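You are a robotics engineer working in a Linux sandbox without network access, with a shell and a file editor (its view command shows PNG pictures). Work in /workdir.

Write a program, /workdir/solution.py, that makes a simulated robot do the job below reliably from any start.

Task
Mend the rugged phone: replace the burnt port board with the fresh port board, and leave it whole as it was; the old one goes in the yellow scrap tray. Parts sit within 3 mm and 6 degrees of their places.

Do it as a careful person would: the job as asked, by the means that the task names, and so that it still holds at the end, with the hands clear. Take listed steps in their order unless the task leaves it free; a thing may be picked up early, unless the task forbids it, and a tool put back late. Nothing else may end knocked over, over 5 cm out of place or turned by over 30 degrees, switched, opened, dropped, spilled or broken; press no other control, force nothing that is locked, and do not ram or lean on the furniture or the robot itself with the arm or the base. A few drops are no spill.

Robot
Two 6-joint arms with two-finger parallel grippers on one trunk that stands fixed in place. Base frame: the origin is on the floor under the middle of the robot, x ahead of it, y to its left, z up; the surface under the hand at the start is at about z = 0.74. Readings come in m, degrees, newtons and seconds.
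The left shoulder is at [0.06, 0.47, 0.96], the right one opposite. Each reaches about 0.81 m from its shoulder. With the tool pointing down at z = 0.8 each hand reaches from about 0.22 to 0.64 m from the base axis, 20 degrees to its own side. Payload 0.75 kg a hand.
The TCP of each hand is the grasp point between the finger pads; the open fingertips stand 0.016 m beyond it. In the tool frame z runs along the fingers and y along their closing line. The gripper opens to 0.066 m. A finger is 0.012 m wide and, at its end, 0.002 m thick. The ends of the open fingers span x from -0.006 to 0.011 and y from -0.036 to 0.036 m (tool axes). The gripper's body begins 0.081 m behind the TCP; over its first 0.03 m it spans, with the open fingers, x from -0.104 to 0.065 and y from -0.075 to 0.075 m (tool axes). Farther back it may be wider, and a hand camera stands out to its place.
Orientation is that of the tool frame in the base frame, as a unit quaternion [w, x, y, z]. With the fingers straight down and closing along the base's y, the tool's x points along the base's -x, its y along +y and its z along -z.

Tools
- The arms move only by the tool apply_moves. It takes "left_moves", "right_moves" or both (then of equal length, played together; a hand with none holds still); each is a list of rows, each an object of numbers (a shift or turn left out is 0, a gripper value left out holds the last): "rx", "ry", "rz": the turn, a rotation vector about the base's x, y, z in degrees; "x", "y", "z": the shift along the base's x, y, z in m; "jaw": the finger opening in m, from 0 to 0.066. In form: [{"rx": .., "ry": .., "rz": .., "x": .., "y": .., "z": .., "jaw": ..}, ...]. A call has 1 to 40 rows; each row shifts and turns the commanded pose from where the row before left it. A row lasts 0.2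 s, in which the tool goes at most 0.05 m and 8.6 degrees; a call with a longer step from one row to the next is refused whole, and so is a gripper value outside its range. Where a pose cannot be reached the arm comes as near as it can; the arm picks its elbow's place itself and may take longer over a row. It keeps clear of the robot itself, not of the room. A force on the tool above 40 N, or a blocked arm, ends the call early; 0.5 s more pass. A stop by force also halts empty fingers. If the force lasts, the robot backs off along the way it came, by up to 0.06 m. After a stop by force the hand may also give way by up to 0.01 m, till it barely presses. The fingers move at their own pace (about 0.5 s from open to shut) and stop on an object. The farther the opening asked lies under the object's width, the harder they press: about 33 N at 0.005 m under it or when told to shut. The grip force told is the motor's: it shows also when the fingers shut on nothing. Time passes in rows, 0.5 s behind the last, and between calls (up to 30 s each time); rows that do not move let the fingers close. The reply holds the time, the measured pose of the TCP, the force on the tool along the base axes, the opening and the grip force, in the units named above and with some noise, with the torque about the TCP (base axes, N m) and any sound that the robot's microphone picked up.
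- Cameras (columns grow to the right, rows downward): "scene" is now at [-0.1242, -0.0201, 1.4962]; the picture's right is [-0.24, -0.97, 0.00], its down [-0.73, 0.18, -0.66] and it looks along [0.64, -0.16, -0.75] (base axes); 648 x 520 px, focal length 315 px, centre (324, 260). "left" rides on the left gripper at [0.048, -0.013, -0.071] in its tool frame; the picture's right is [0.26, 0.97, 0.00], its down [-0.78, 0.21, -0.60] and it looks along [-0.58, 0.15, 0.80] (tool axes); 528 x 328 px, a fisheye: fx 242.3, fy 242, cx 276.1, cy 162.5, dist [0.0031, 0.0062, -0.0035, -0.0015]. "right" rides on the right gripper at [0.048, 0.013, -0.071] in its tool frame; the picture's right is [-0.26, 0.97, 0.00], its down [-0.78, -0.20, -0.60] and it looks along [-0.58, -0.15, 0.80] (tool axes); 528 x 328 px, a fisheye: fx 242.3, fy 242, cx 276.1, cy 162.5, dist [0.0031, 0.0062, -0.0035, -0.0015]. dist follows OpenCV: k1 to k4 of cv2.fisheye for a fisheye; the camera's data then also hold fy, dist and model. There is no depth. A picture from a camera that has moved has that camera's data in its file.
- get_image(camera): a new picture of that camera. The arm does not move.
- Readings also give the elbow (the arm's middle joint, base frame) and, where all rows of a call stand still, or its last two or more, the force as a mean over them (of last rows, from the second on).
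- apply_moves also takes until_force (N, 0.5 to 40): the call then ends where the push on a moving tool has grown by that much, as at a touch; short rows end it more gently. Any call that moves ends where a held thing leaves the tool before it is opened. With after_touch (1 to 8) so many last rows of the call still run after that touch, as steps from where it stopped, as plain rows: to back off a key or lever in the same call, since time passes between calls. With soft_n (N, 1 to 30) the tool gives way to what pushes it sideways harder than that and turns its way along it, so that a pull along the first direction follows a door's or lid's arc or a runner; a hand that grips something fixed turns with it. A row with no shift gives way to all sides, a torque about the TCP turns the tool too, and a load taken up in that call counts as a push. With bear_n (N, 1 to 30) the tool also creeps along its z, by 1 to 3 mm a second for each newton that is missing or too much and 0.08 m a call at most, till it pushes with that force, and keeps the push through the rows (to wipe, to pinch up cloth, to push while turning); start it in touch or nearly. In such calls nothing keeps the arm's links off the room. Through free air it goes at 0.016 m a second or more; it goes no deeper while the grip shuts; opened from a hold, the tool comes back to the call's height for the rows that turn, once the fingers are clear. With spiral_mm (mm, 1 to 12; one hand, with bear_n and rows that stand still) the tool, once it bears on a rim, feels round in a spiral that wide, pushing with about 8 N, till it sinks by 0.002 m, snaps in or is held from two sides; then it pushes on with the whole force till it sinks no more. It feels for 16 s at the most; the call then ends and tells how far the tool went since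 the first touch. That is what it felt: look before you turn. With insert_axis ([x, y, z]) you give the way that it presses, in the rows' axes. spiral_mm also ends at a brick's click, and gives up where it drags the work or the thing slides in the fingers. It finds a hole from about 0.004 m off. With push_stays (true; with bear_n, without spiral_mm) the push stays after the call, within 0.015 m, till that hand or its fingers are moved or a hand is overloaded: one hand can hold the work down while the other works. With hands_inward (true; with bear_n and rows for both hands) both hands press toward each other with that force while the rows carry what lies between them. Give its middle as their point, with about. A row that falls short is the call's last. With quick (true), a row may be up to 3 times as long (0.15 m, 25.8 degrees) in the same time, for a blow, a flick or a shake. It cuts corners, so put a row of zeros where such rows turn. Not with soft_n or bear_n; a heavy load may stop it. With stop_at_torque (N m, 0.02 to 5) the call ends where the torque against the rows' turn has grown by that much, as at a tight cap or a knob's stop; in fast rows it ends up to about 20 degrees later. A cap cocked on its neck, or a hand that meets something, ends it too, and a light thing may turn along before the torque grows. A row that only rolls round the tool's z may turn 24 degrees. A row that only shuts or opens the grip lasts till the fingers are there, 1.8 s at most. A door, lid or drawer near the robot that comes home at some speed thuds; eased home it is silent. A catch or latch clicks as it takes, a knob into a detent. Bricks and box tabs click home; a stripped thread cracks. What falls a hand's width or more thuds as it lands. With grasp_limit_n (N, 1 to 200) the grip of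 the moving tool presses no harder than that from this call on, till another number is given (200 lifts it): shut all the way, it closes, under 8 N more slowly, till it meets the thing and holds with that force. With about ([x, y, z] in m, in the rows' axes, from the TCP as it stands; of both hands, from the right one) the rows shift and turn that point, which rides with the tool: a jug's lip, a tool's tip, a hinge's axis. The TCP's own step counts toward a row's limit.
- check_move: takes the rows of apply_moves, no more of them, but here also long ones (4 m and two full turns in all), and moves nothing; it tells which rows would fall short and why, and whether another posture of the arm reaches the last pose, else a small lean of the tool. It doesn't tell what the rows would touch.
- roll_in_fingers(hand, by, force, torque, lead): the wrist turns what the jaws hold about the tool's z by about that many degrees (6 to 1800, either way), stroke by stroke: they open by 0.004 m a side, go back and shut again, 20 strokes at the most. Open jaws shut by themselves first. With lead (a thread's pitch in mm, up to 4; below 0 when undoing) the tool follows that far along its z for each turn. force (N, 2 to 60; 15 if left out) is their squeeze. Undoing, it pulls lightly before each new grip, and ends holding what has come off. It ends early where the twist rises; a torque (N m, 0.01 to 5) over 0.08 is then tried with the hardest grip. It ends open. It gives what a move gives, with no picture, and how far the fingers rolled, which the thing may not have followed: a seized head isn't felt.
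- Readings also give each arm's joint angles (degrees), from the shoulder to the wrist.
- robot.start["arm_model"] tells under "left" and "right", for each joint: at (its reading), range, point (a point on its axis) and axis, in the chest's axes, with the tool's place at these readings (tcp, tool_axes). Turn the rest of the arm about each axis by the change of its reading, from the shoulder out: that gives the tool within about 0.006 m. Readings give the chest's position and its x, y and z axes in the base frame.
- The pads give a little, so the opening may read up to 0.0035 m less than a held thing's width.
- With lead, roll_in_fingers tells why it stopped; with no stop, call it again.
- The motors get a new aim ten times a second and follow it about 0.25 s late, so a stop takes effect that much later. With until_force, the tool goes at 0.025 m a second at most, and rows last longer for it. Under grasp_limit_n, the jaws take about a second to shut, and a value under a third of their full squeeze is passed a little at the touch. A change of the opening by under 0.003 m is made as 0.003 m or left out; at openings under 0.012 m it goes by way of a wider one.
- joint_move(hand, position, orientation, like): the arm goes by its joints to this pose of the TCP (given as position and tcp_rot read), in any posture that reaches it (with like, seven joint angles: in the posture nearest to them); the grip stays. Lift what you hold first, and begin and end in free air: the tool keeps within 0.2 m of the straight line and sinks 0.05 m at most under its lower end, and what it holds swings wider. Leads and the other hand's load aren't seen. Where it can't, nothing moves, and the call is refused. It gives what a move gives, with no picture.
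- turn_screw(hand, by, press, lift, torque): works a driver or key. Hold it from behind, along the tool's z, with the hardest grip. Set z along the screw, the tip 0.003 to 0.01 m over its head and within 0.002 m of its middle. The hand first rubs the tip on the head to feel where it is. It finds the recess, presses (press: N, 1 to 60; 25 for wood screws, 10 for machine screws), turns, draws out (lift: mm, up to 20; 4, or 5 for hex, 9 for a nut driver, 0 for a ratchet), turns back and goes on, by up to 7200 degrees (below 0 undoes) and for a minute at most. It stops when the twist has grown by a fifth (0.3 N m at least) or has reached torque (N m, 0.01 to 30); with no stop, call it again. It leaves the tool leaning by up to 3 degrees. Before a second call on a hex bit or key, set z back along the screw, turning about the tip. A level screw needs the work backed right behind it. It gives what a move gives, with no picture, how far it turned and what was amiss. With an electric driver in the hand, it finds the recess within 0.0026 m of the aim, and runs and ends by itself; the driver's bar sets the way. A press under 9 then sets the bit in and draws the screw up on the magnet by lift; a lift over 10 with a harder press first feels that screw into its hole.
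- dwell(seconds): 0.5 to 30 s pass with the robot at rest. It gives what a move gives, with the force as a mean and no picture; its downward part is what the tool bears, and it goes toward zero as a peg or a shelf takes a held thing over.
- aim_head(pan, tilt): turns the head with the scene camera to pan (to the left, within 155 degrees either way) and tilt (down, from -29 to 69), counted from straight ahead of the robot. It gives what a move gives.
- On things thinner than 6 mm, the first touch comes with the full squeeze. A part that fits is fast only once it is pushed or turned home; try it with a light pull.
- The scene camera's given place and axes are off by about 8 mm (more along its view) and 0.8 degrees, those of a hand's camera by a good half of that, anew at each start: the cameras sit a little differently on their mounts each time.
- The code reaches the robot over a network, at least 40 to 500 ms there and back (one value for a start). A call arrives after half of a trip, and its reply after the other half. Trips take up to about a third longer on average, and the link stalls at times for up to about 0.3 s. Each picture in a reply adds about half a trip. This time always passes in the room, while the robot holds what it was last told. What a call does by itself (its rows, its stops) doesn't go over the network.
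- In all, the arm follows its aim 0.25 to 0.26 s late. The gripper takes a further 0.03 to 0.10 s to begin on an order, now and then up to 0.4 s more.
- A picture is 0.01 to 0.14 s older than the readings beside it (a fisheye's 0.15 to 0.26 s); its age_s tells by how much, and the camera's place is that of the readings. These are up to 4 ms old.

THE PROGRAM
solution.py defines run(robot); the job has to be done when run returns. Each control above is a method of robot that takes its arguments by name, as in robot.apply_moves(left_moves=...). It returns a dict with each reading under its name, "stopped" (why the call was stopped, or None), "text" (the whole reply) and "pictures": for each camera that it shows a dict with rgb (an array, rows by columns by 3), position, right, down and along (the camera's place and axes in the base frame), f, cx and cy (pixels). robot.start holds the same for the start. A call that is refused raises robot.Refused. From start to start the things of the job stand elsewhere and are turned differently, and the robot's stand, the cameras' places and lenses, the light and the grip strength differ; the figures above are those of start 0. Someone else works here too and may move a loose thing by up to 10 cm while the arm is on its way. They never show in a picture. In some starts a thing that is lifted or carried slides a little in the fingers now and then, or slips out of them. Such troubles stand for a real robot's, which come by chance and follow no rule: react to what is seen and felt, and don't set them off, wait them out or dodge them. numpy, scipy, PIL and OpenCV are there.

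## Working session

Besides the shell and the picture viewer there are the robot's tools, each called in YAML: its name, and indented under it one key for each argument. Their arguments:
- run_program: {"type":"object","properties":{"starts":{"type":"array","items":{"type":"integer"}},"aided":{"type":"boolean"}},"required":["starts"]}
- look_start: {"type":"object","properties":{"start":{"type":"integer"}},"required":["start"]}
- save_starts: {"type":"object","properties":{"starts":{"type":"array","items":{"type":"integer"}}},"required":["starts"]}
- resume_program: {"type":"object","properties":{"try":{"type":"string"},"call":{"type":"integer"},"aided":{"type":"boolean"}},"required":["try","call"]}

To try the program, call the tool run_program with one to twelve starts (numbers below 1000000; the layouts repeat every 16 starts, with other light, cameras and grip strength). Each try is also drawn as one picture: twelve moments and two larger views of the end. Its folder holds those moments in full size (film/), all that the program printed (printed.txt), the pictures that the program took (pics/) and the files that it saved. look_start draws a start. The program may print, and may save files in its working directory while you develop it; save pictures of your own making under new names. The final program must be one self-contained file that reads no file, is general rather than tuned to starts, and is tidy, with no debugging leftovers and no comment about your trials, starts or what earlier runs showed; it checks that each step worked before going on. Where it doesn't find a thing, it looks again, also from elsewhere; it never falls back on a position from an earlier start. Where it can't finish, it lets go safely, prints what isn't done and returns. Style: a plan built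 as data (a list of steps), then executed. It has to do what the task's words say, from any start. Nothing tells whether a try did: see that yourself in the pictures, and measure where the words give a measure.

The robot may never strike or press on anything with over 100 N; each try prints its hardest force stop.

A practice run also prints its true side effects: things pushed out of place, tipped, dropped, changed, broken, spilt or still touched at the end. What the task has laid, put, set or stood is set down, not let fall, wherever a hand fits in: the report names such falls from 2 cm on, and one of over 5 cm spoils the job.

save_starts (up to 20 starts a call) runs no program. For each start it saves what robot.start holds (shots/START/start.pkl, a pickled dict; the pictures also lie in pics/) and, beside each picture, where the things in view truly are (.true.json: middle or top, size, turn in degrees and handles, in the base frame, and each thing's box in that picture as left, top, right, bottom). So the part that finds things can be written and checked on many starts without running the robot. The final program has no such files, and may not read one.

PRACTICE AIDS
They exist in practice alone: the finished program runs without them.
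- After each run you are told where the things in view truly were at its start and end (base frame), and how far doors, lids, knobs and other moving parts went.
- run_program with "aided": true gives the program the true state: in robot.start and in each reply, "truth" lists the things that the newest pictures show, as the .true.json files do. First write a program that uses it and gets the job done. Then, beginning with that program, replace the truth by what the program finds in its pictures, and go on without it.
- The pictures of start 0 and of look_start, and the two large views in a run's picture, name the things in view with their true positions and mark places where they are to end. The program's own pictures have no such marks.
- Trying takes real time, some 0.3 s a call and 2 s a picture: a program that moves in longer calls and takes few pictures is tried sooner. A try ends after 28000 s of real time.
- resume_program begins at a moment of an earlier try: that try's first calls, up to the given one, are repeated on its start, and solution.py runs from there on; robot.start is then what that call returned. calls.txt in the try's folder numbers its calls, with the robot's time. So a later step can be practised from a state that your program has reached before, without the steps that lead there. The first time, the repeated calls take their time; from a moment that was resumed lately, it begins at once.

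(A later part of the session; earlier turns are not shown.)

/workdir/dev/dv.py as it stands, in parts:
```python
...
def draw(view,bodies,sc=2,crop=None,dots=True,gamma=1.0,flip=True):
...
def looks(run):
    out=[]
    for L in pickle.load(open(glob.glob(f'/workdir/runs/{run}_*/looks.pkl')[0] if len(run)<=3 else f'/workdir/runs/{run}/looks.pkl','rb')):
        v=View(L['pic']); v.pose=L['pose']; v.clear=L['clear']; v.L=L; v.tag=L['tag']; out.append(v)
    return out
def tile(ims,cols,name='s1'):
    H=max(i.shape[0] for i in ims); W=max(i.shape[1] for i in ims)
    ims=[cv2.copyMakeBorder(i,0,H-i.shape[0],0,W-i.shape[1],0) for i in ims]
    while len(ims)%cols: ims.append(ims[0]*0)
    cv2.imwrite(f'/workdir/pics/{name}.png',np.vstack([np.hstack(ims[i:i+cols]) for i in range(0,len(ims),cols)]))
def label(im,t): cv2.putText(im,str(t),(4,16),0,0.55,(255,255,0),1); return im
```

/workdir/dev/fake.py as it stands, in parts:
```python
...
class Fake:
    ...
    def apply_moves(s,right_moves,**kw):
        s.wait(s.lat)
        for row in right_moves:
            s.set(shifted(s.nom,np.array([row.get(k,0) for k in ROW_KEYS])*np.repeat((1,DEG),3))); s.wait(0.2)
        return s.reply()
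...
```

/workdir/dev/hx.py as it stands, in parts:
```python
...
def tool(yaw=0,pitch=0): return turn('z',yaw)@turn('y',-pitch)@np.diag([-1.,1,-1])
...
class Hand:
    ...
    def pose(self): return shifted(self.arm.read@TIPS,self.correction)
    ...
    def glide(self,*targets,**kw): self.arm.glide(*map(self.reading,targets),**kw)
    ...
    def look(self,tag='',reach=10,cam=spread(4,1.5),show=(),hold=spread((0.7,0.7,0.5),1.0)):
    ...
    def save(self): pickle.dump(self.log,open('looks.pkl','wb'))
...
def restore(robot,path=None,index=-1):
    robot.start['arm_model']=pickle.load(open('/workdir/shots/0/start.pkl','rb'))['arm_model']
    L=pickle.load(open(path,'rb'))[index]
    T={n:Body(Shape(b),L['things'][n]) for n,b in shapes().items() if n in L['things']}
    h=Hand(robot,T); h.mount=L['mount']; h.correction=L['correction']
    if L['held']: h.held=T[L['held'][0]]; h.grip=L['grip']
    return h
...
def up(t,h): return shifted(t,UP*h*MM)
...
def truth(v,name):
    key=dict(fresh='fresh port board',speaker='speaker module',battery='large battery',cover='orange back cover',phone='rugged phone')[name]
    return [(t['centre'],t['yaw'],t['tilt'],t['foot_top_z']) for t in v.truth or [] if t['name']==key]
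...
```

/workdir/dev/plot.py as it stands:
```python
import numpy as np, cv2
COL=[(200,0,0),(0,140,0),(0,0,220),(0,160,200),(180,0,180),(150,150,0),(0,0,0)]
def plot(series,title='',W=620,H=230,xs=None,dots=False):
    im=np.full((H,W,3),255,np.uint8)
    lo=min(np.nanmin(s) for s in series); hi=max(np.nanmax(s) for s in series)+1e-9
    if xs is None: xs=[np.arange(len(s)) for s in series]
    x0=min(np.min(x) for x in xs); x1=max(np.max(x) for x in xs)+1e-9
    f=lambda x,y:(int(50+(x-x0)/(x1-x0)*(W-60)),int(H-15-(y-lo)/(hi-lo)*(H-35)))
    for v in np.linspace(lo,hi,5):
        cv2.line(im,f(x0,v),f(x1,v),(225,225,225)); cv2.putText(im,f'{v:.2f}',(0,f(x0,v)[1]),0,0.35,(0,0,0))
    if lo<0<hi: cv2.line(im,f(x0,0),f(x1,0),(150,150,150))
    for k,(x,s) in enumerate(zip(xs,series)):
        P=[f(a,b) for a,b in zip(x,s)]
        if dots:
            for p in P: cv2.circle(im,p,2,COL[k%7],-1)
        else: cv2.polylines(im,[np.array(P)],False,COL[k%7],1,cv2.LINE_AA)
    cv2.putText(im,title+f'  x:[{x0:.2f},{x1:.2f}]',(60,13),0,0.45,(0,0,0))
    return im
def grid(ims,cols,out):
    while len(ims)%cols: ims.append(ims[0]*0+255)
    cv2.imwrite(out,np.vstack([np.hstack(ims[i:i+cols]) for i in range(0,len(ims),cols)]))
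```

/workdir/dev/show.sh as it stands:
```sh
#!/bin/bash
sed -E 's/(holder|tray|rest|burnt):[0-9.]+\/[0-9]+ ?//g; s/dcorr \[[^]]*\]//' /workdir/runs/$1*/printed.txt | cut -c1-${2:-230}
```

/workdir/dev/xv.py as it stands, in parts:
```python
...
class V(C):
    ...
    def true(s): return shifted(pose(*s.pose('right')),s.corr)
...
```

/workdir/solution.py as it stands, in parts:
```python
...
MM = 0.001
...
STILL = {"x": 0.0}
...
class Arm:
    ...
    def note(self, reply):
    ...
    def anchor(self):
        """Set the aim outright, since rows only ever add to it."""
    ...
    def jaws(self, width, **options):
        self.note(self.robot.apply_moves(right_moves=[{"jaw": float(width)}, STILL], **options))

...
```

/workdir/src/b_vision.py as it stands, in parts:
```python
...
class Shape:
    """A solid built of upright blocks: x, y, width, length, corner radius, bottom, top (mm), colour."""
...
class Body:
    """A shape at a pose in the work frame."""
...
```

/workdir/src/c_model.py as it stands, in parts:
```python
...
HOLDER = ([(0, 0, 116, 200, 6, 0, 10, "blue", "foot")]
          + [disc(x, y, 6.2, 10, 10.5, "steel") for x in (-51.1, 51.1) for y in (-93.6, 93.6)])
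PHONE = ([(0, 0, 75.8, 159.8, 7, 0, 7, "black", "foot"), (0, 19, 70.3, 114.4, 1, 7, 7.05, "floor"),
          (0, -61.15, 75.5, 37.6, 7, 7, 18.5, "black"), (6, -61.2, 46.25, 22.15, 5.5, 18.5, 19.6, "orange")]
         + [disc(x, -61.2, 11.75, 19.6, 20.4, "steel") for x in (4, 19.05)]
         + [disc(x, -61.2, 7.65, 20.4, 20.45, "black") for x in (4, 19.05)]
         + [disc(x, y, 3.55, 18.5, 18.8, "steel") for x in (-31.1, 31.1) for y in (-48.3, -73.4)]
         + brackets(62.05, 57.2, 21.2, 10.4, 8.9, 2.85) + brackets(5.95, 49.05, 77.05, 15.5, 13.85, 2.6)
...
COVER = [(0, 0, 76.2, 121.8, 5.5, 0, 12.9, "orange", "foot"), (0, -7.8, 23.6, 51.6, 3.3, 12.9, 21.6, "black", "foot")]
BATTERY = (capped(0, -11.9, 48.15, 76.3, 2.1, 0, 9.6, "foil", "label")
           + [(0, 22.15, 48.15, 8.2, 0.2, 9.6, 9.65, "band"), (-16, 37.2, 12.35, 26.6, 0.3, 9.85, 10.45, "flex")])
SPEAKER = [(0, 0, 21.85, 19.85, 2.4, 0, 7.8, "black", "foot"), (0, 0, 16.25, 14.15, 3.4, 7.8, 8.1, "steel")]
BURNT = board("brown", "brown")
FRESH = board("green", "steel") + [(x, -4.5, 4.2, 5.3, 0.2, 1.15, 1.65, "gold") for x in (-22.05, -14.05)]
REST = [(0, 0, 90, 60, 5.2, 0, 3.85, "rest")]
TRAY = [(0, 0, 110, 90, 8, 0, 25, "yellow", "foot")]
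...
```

View /workdir/pics/s1.png

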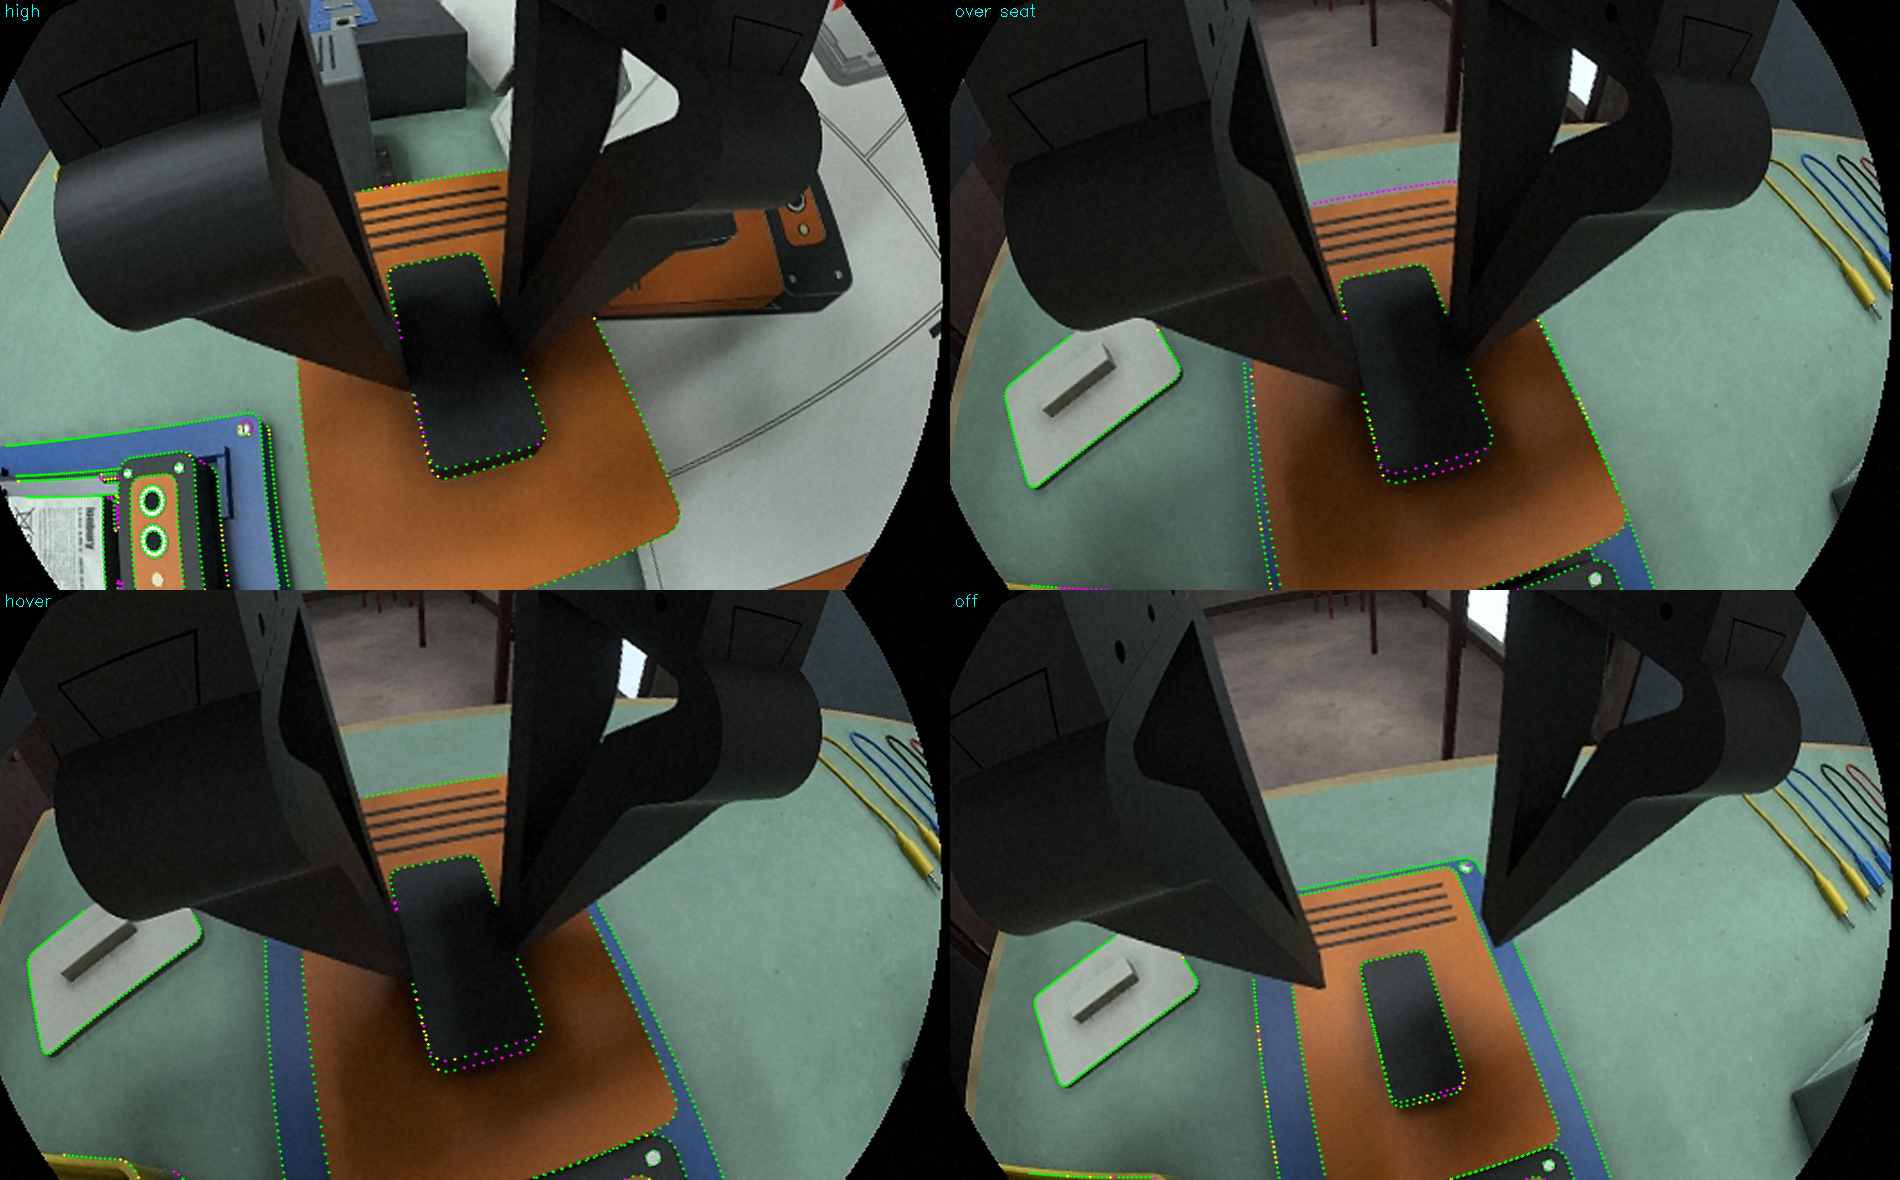

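```bash
cd /workdir; python3 -c "
import json
for t in json.load(open('shots/0/pics/000_scene.true.json'))['things']: print(t)
" 2>&1 | head -40
```

```text
{'name': 'fresh port board', 'centre': [0.36, -0.071, 0.756], 'size': [0.056, 0.02, 0.008], 'yaw': -150.0, 'tilt': 0, 'foot_top_z': [0.752, 0.76], 'box': [291, 303, 309, 320]}
{'name': 'orange back cover', 'centre': [0.5, -0.116, 0.768], 'size': [0.076, 0.122, 0.022], 'yaw': 180.0, 'tilt': 0, 'foot_top_z': [0.757, 0.78], 'box': [284, 255, 328, 283]}
{'name': 'yellow scrap tray', 'top': [0.35, -0.205, 0.744], 'size': [0.1, 0.08], 'yaw': -180.0}
{'name': 'leaflet', 'centre': [0.529, -0.468, 0.873], 'size': [0.42, 0.193, 0.265], 'yaw': 174.0, 'tilt': 0, 'foot_top_z': [0.74, 1.005], 'box': [370, 159, 482, 302]}
{'name': 'yellow scrap tray', 'centre': [0.35, -0.205, 0.752], 'size': [0.11, 0.09, 0.025], 'yaw': -180.0, 'tilt': 0, 'foot_top_z': [0.74, 0.765], 'box': [328, 284, 369, 326]}
{'name': 'rugged phone', 'centre': [0.5, -0.135, 0.759], 'size': [0.076, 0.16, 0.019], 'yaw': 180.0, 'tilt': 0, 'foot_top_z': [0.75, 0.769], 'box': [285, 253, 340, 284]}
{'name': 'board rest', 'centre': [0.36, -0.071, 0.746], 'size': [0.09, 0.06, 0.012], 'yaw': -150.0, 'tilt': 0, 'foot_top_z': [0.74, 0.752], 'box': [283, 298, 319, 330]}
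```

```bash
cd /workdir; cat > dev/e22.py <<'E'
def run(robot):
    h=restore(robot,'/workdir/runs/026_start0/looks.pkl')
    try:
        h.arm.anchor()
        b=h.things['cover']; g=pose((0,0,21.6*MM),tool(90,0))
        v=h.look('start',show=['cover']); print(truth(v,'cover'))
        h.arm.jaws(0)
        h.glide(up(b.pose@g,8)); h.look('over'); h.glide(up(b.pose@g,4)); h.look('over')
        for n in (6,10,14,20,28):
            r=robot.apply_moves(right_moves=[STILL]*10,bear_n=n); h.arm.note(r); print(n,r['text'])
            v=h.look('pressed',show=['cover']); print(truth(v,'cover'),truth(v,'phone'))
        h.arm.anchor()
        h.glide(up(h.pose,30)); h.arm.jaws(0.04);v=h.look('off',show=['cover']); print(truth(v,'cover'),h.arm.heard)
    finally: h.save()
E
cat src/{a_geom,c_model,b_vision,d_arm}.py dev/hx.py dev/e22.py > solution.py
```

```text
(no output)
```

resume_program:
  try: "026_start0"
  call: 533
  aided: true

```text
start 0: the program ran to its end; ended at 610 s after 21 calls; force stops 0; side effects: none; picture: runs/027_start0/film.png
truly, at the start (base frame, m): fresh port board middle [0.36, -0.071, 0.756], turned -150.0 degrees; orange back cover middle [0.5, -0.116, 0.768], turned 180.0 degrees; yellow scrap tray top [0.35, -0.205, 0.744], turned -180.0 degrees; leaflet middle [0.529, -0.468, 0.873], turned 174.0 degrees; yellow scrap tray middle [0.35, -0.205, 0.752], turned -180.0 degrees; rugged phone middle [0.5, -0.135, 0.759], turned 180.0 degrees; board rest middle [0.36, -0.071, 0.746], turned -150.0 degrees
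truly, at the end (base frame, m): fresh port board middle [0.5, -0.072, 0.761], turned -180.0 degrees; speaker module middle [0.484, -0.073, 0.762], turned 180.0 degrees; large battery middle [0.5, -0.117, 0.762], turned 180.0 degrees; orange back cover middle [0.5, -0.115, 0.768], turned 180.0 degrees; burnt port board middle [0.349, -0.206, 0.748], turned 180.0 degrees; yellow scrap tray top [0.35, -0.205, 0.744], turned 180.0 degrees; rugged phone middle [0.5, -0.135, 0.759], turned 180.0 degrees; board rest middle [0.36, -0.071, 0.746], turned -150.0 degrees; yellow scrap tray middle [0.35, -0.205, 0.752], turned 180.0 degrees; yellow plug middle [0.822, -0.133, 0.745], turned -180.0 degrees; leaflet middle [0.529, -0.468, 0.873], turned 174.0 degrees; yellow lead middle [0.85, -0.042, 0.743]; yellow plug middle [0.878, -0.133, 0.745], turned 180.0 degrees; blue plug middle [0.922, -0.129, 0.744], turned -180.0 degrees
0.16]
left_ft_torque: [0.02, -0.02, 0.0]
left_grip_width: 0.066
left_grip_force: 0.0
left_joint angles: [62.5, 29.5, 0.0, 51.9, -0.1, 100.0, 62.2]
left_elbow: [0.1519, 0.2931, 1.192]
right_position: [0.5054, -0.1138, 0.7954]
right_tcp_rot: [0.009, 0.745, -0.666, 0.012]
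right_force: [-8.2, -7.1, 23.6]
right_mean force: [-5.94, -5.13, 20.14]
right_ft_torque: [-0.24, 0.12, -0.03]
right_grip_width: 0.0
right_grip_force: 25.0
right_joint angles: [39.2, 56.9, 0.0, 48.5, -1.6, 75.5, -56.8]
right_elbow: [0.28, -0.291, 1.0739]
right joints allow a turn about the tool's z of: [230.0, -110.0]
chest position: [-0.0006, 0.0, 0.96]
chest axes: [[1.0, 0.0, 0.0006], [0.0, 1.0, 0.0001], [-0.0006, -0.0001, 1.0]]
head pan, tilt: [-13.7, 48.6]
heard: snap
stops so far: 1, the hardest at 40 N
603 pressed tips [ 2.75 20.12 29.89] dcorr [-0.5  -0.29  0.43 -0.14 -0.1  -0.21] holder:1.00/100 cover:0.87/159 rest:1.00/146
     cover [ 0.48 18.7   7.   -0.   -0.   -0.03]
[([0.5, -0.115, 0.768], -180.0, 0, [0.757, 0.78])] [([0.5, -0.135, 0.759], 180.0, 0, [0.75, 0.769])]
28 time: 605.7
left_position: [0.2875, 0.0341, 1.0368]
left_tcp_rot: [-0.004, 0.002, 1.0, 0.011]
left_force: [-0.4, -0.3, 0.4]
left_mean force: [0.13, 0.01, -0.24]
left_ft_torque: [-0.03, 0.0, 0.0]
left_grip_width: 0.066
left_grip_force: 0.0
left_joint angles: [62.5, 29.5, 0.0, 51.9, -0.1, 100.0, 62.2]
left_elbow: [0.1519, 0.2931, 1.192]
right_position: [0.5056, -0.1138, 0.7953]
right_tcp_rot: [0.009, 0.745, -0.666, 0.012]
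right_force: [-12.8, -9.8, 30.5]
right_mean force: [-10.93, -8.43, 27.83]
right_ft_torque: [-0.45, 0.36, -0.08]
right_grip_width: 0.0
right_grip_force: 25.9
right_joint angles: [39.2, 56.8, 0.0, 48.5, -1.6, 75.4, -56.8]
right_elbow: [0.28, -0.291, 1.0739]
right joints allow a turn about the tool's z of: [230.0, -110.0]
chest position: [-0.0006, 0.0001, 0.9599]
chest axes: [[1.0, 0.0, 0.0009], [0.0, 1.0, 0.0001], [-0.0009, -0.0001, 1.0]]
head pan, tilt: [-13.7, 48.6]
stops so far: 1, the hardest at 40 N
606 pressed tips [ 2.72 20.34 29.86] dcorr [-0.13  0.05  0.01  0.02 -0.03 -0.04] holder:1.00/100 cover:0.88/159 rest:1.00/146
     cover [ 0.41 18.92  7.   -0.   -0.   -0.03]
[([0.5, -0.115, 0.768], -180.0, 0, [0.757, 0.78])] [([0.5, -0.135, 0.759], 180.0, 0, [0.75, 0.769])]
610 off tips [ 0.08 18.08 55.01] dcorr [ 0.27 -0.5   0.08  0.08  0.01  0.03] holder:0.99/144 cover:0.99/226 rest:0.99/111
     cover [ 0.27 18.56  7.   -0.   -0.   -0.06]
[([0.5, -0.115, 0.768], 180.0, 0, [0.757, 0.78])] ['snap']
```

```bash
cd /workdir; grep -vE '^(left|chest|head|right_(ft|grip|elbow|joint|tcp)|right joints|stops)' runs/027*/printed.txt | cut -c1-200
```

```text
586 start tips [-0.23  9.13 76.94] dcorr [ 0.06  0.04  0.06 -0.06 -0.04  0.06] holder:0.99/156 phone:0.97/35 cover:0.98/255 rest:1.00/113 tray:0.97/33
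     cover [ 0.29 18.68  7.   -0.   -0.   -0.06]
[([0.5, -0.116, 0.77], 180.0, 0, [0.758, 0.781])]
589 over tips [ 1.06 17.01 34.4 ] dcorr [-0.22  0.23 -0.37  0.05 -0.12  0.12] holder:0.92/105 phone:1.00/15 cover:0.88/162 rest:1.00/146
591 over tips [-0.25 17.79 34.19] dcorr [-0.08 -0.13  0.22 -0.    0.    0.12] holder:0.98/106 cover:0.89/161 rest:1.00/146
6 time: 594.1
right_position: [0.5052, -0.1138, 0.7965]
right_force: [4.2, 3.0, 9.4]
right_mean force: [-0.01, -0.21, 6.03]
594 pressed tips [ 3.08 20.47 30.43] dcorr [-0.01 -0.16  0.18  0.09  0.02 -0.03] holder:1.00/101 cover:0.85/160 rest:1.00/146
     cover [ 0.8  18.92  7.   -0.   -0.    0.2 ]
[([0.501, -0.115, 0.769], -180.0, 0, [0.758, 0.781])] [([0.5, -0.135, 0.759], -180.0, 0, [0.75, 0.769])]
10 time: 597.0
right_position: [0.5054, -0.1137, 0.7964]
right_force: [3.4, 1.4, 11.8]
right_mean force: [2.33, 1.69, 11.28]
597 pressed tips [ 3.18 20.56 30.41] dcorr [-0.03 -0.02  0.06  0.03 -0.01  0.01] holder:0.99/101 cover:0.86/160 rest:1.00/146
     cover [ 0.89 18.98  7.   -0.   -0.    0.15]
[([0.501, -0.115, 0.769], -180.0, 0, [0.758, 0.781])] [([0.5, -0.135, 0.759], -180.0, 0, [0.75, 0.769])]
14 time: 599.9
right_position: [0.5055, -0.1137, 0.7963]
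right_force: [-1.2, -1.3, 15.3]
right_mean force: [-0.7, -0.62, 14.5]
600 pressed tips [ 3.37 20.24 30.39] dcorr [-0.   -0.12  0.12 -0.02 -0.06 -0.05] holder:1.00/101 cover:0.84/160 rest:1.00/146
     cover [ 1.05 18.72  7.   -0.   -0.    0.1 ]
[([0.501, -0.115, 0.769], 180.0, 0, [0.758, 0.781])] [([0.5, -0.135, 0.759], 180.0, 0, [0.75, 0.769])]
20 time: 602.8
right_position: [0.5054, -0.1138, 0.7954]
right_force: [-8.2, -7.1, 23.6]
right_mean force: [-5.94, -5.13, 20.14]
heard: snap
603 pressed tips [ 2.75 20.12 29.89] dcorr [-0.5  -0.29  0.43 -0.14 -0.1  -0.21] holder:1.00/100 cover:0.87/159 rest:1.00/146
     cover [ 0.48 18.7   7.   -0.   -0.   -0.03]
[([0.5, -0.115, 0.768], -180.0, 0, [0.757, 0.78])] [([0.5, -0.135, 0.759], 180.0, 0, [0.75, 0.769])]
28 time: 605.7
right_position: [0.5056, -0.1138, 0.7953]
right_force: [-12.8, -9.8, 30.5]
right_mean force: [-10.93, -8.43, 27.83]
606 pressed tips [ 2.72 20.34 29.86] dcorr [-0.13  0.05  0.01  0.02 -0.03 -0.04] holder:1.00/100 cover:0.88/159 rest:1.00/146
     cover [ 0.41 18.92  7.   -0.   -0.   -0.03]
[([0.5, -0.115, 0.768], -180.0, 0, [0.757, 0.78])] [([0.5, -0.135, 0.759], 180.0, 0, [0.75, 0.769])]
610 off tips [ 0.08 18.08 55.01] dcorr [ 0.27 -0.5   0.08  0.08  0.01  0.03] holder:0.99/144 cover:0.99/226 rest:0.99/111
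     cover [ 0.27 18.56  7.   -0.   -0.   -0.06]
[([0.5, -0.115, 0.768], 180.0, 0, [0.757, 0.78])] ['snap']
```

```bash
cd /workdir; cat > /tmp/v.py <<'E'
exec(open('/workdir/dev/dv.py').read())
V=looks('026')
S={n:Shape(b) for n,b in dict(holder=HOLDER,phone=PHONE,burnt=BURNT,speaker=SPEAKER,battery=BATTERY,cover=COVER,fresh=FRESH,rest=REST,tray=TRAY).items()}
for i,v in enumerate(V): print(i,v.tag,v.L['held'])
ims=[]
W=[v for v in V if v.L['held']==['battery']]
for v in [W[1],W[-1]]:
    B=[Body(S[n],T) for n,T in v.L['things'].items()]
    ims.append(label(draw(v,B,sc=3.5,crop=(130,0,400,230)),v.tag))
    ims.append(label(draw(v,B,sc=3.5,crop=(130,0,400,230),dots=False),v.tag))
tile(ims,2)
E
python3 /tmp/v.py | tr '\n' ';'
```

```text
0 above speaker [];1 hover [];2 down [];3 settled [];4 shut [];5 held ['speaker'];6 lifted ['speaker'];7 high ['speaker'];8 over seat ['speaker'];9 hover ['speaker'];10 hover ['speaker'];11 hover ['speaker'];12 released [];13 off [];14 above battery [];15 hover [];16 down [];17 settled [];18 shut [];19 held ['battery'];20 lifted ['battery'];21 high ['battery'];22 over seat ['battery'];23 hover ['battery'];24 hover ['battery'];25 released [];26 off [];27 above cover [];28 hover [];29 down [];30 settled [];31 shut [];32 held ['cover'];33 lifted ['cover'];34 high ['cover'];35 over seat ['cover'];36 hover ['cover'];37 hover ['cover'];38 hover ['cover'];39 hover ['cover'];40 released [];41 off [];
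```

View /workdir/pics/s1.png

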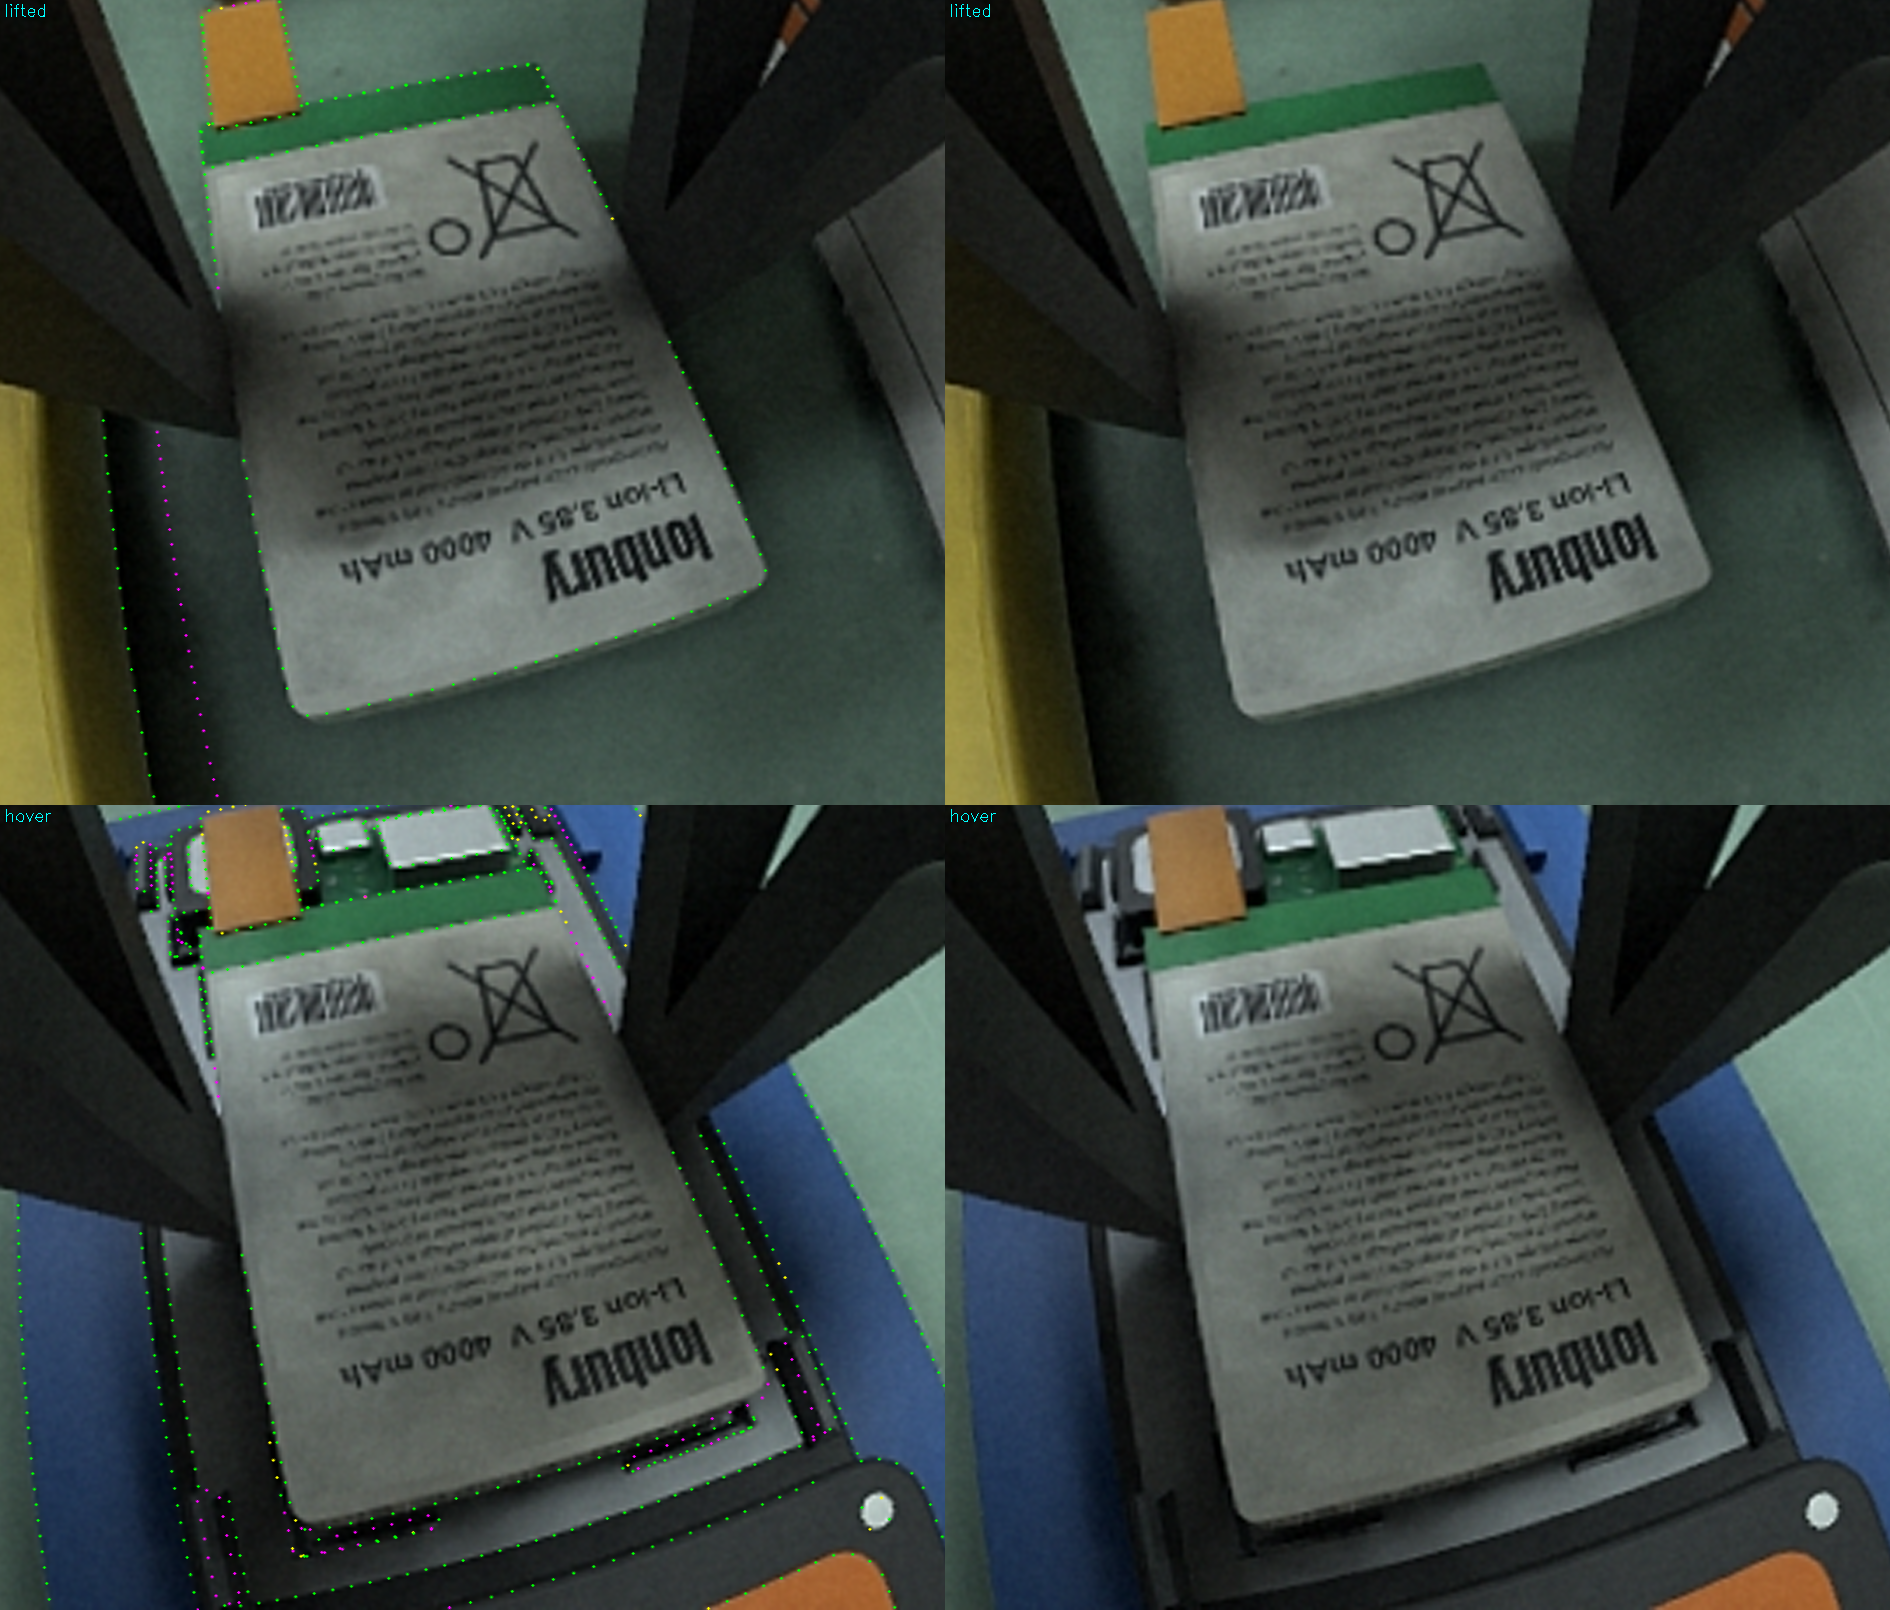

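```bash
cd /workdir; grep -l -i "pop\|twist" dev/*.py; tail -40 runs/010_start0/solution.py | cut -c1-260; dev/show.sh 010 200 | head -70
```

```text
dev/e7.py
dev/e9.py
    sh=np.stack(np.meshgrid(np.arange(-rng,rng+1,2),np.arange(-rng,rng+1,2)),-1).reshape(-1,1,2)
    sc=0;px=[]
    for b in bodies:
        e=Edges(view,b,bodies); sc=sc+edge_scores(view,e,e.pixels+sh,blur); px.append(e.pixels)
    m=np.vstack(px).mean(0); a,b=view.rays(m+sh[sc.argmax(),0]),view.rays(m)
    view.pose=view.pose@nudge(np.r_[0,0,0,np.cross(a,b)])
class V(C):
    def __init__(s,robot):
        C.__init__(s,robot); s.corr=np.array([-6e-3,3e-3,2e-3,2.5*DEG,-1.1*DEG,-6*DEG])
        s.M=nudge(np.array([48.1,12.75,-70.5,-25.7,-33.3,100.78])/[1e3,1e3,1e3,57.3,57.3,57.3])@nudge(np.r_[-0.2e-3,-2.9e-3,2e-3,0,0,0])
        s.corr=gap(shifted(pose(*s.pose('right'))@s.M,s.corr)@inverse(s.M),pose(*s.pose('right')))
    def true(s): return shifted(pose(*s.pose('right')),s.corr)
    def look(s,B,tag='pic'):
        v=View(s.pic('right',tag)['pictures']['right']); v.pose=s.true()@s.M
        snap(v,B,30); q=fit(v,B,{v:spread(10,3)},(10,6,4,2))
        s.corr=gap(v.pose@inverse(s.M),pose(*s.pose('right'))); T=s.true()
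        print(tag,'true',(T[:3,3]*1e3).round(1),'corr',(s.corr/spread(1,1)).round(1),[(round(float(a),2),n) for a,n in q.values()])
        return v
    def to(s,p,R,**kw):
        T=shifted(pose(p,R),-s.corr); return s.move(T[:3,3],T[:3,:3],**kw)
    def jaw(s,w,**kw):
        s.note(s.r.apply_moves(right_moves=[{'jaw':w},{'x':0.0},{'x':0.0}],**kw),'jaw')
def run(robot):
    x=V(robot); x.quiet=True
    x.corr=np.array([-3.3,2.6,6.2,2.7,-1.1,-6])*spread(1,1)
    W=flat_pose(0.5,-0.135,0.74)
    B=[Body(Shape(HOLDER),W),Body(Shape(PHONE),W)]
    x.to([0.5,-0.2,0.86],tool(80,0))
    x.to([0.52,-0.305,0.83],tool(0,0))
    x.to([0.52,-0.305,0.782],tool(0,0),step=0.01)
    x.jaw(0.066)
    x.to([0.52,-0.30,0.85],tool(0,0))
    for c,views in (([0.5,-0.125,0.765],[(0,0,0.17),(45,0,0.16),(90,0,0.16),(90,-12,0.19),(135,0,0.16),(170,-8,0.16)]),([0.5,-0.08,0.765],[(170,-10,0.135),(130,0,0.135),(90,0,0.135),(45,0,0.135),(0,5,0.135),(-30,10,0.14)])):
      for yaw,pitch,dist in views:
        R=tool(yaw,pitch); t=aim('right',c,dist,R); t[2]=max(t[2],0.80)
        try: x.to(t,R,hold=2)
        except AssertionError as e: print('skip',yaw); continue
        x.look(B,f'view{yaw}')
    x.pic('scene')
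    x.save()
[1] jaw t=53.9 p=[ 0.5215 -0.3106  0.78  ] p-cmd=[ 3.0676  5.4524 19.7104] rot-cmd=[-2.94 -0.52  0.76] F=[1.2, 1.7, 1.1] T=[0.02, 0.05, -0.04] w=0.066 g=0.1 stop=None pics=[]
     ["right joints allow a turn about the tool's z of: [150.0, -190.0]", 'stops so far: 1, the hardest at 40 N']
view0 true [ 451.  -113.   828.8] corr [-4.2  4.7  5.3  2.5 -1.9 -6. ] [(0.8, 435), (0.68, 414)]
view45 true [ 464.2 -153.2  824.3] corr [-4.2  4.5  6.   2.5 -1.8 -6.3] [(0.69, 440), (0.79, 380)]
view90 true [ 492.1 -173.8  822.2] corr [-3.1  2.7  6.1  2.4 -1.2 -6.3] [(0.9, 294), (0.69, 330)]
view90 true [ 488.9 -166.2  853.4] corr [-4.4  4.9  4.4  2.8 -2.2 -5.8] [(0.98, 339), (0.95, 293)]
view135 true [ 531.2 -167.   821.2] corr [-1.1  2.3  4.7  2.2 -0.  -6.2] [(0.74, 392), (0.76, 374)]
view170 true [ 539.4 -140.9  826.2] corr [-2.7  2.9  6.8  2.8 -0.5 -5.9] [(0.82, 440), (0.63, 407)]
view170 true [523.5 -89.6 802.9] corr [-3.8  3.4  5.9  3.  -0.3 -5.8] [(0.83, 408), (0.64, 410)]
view130 true [ 517.  -107.5  799.6] corr [-3.8  2.8  6.   2.7 -0.8 -6. ] [(0.76, 225), (0.78, 194)]
view90 true [ 494.  -110.8  800.5] corr [-3.7  3.5  6.2  2.8 -1.1 -6. ] [(0.81, 214), (0.91, 160)]
view45 true [475.3 -98.  807.2] corr [-4.9  5.1  5.3  2.7 -1.9 -6.1] [(0.77, 335), (0.8, 409)]
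view0 true [472.9 -76.7 812.5] corr [-5.3  5.1  5.1  2.9 -2.1 -5.8] [(0.89, 376), (0.69, 415)]
view-30 true [476.2 -57.9 797.7] corr [-6.3  5.   4.7  3.1 -2.3 -5.2] [(0.76, 433), (0.59, 448)]
```

```bash
cd /workdir; cat > /tmp/v.py <<'E'
import cv2,numpy as np
ims=[]
for s in range(16):
    im=cv2.imread(f'/workdir/shots/{s}/pics/000_scene.png')[120:400,200:520]
    im=cv2.resize(im,None,fx=1.5,fy=1.5,interpolation=cv2.INTER_CUBIC); cv2.putText(im,str(s),(4,16),0,0.55,(255,255,0),1); ims.append(im)
cv2.imwrite('/workdir/pics/s1.png',np.vstack([np.hstack(ims[i:i+4]) for i in range(0,16,4)]))
E
python3 /tmp/v.py
```

```text
(no output)
```

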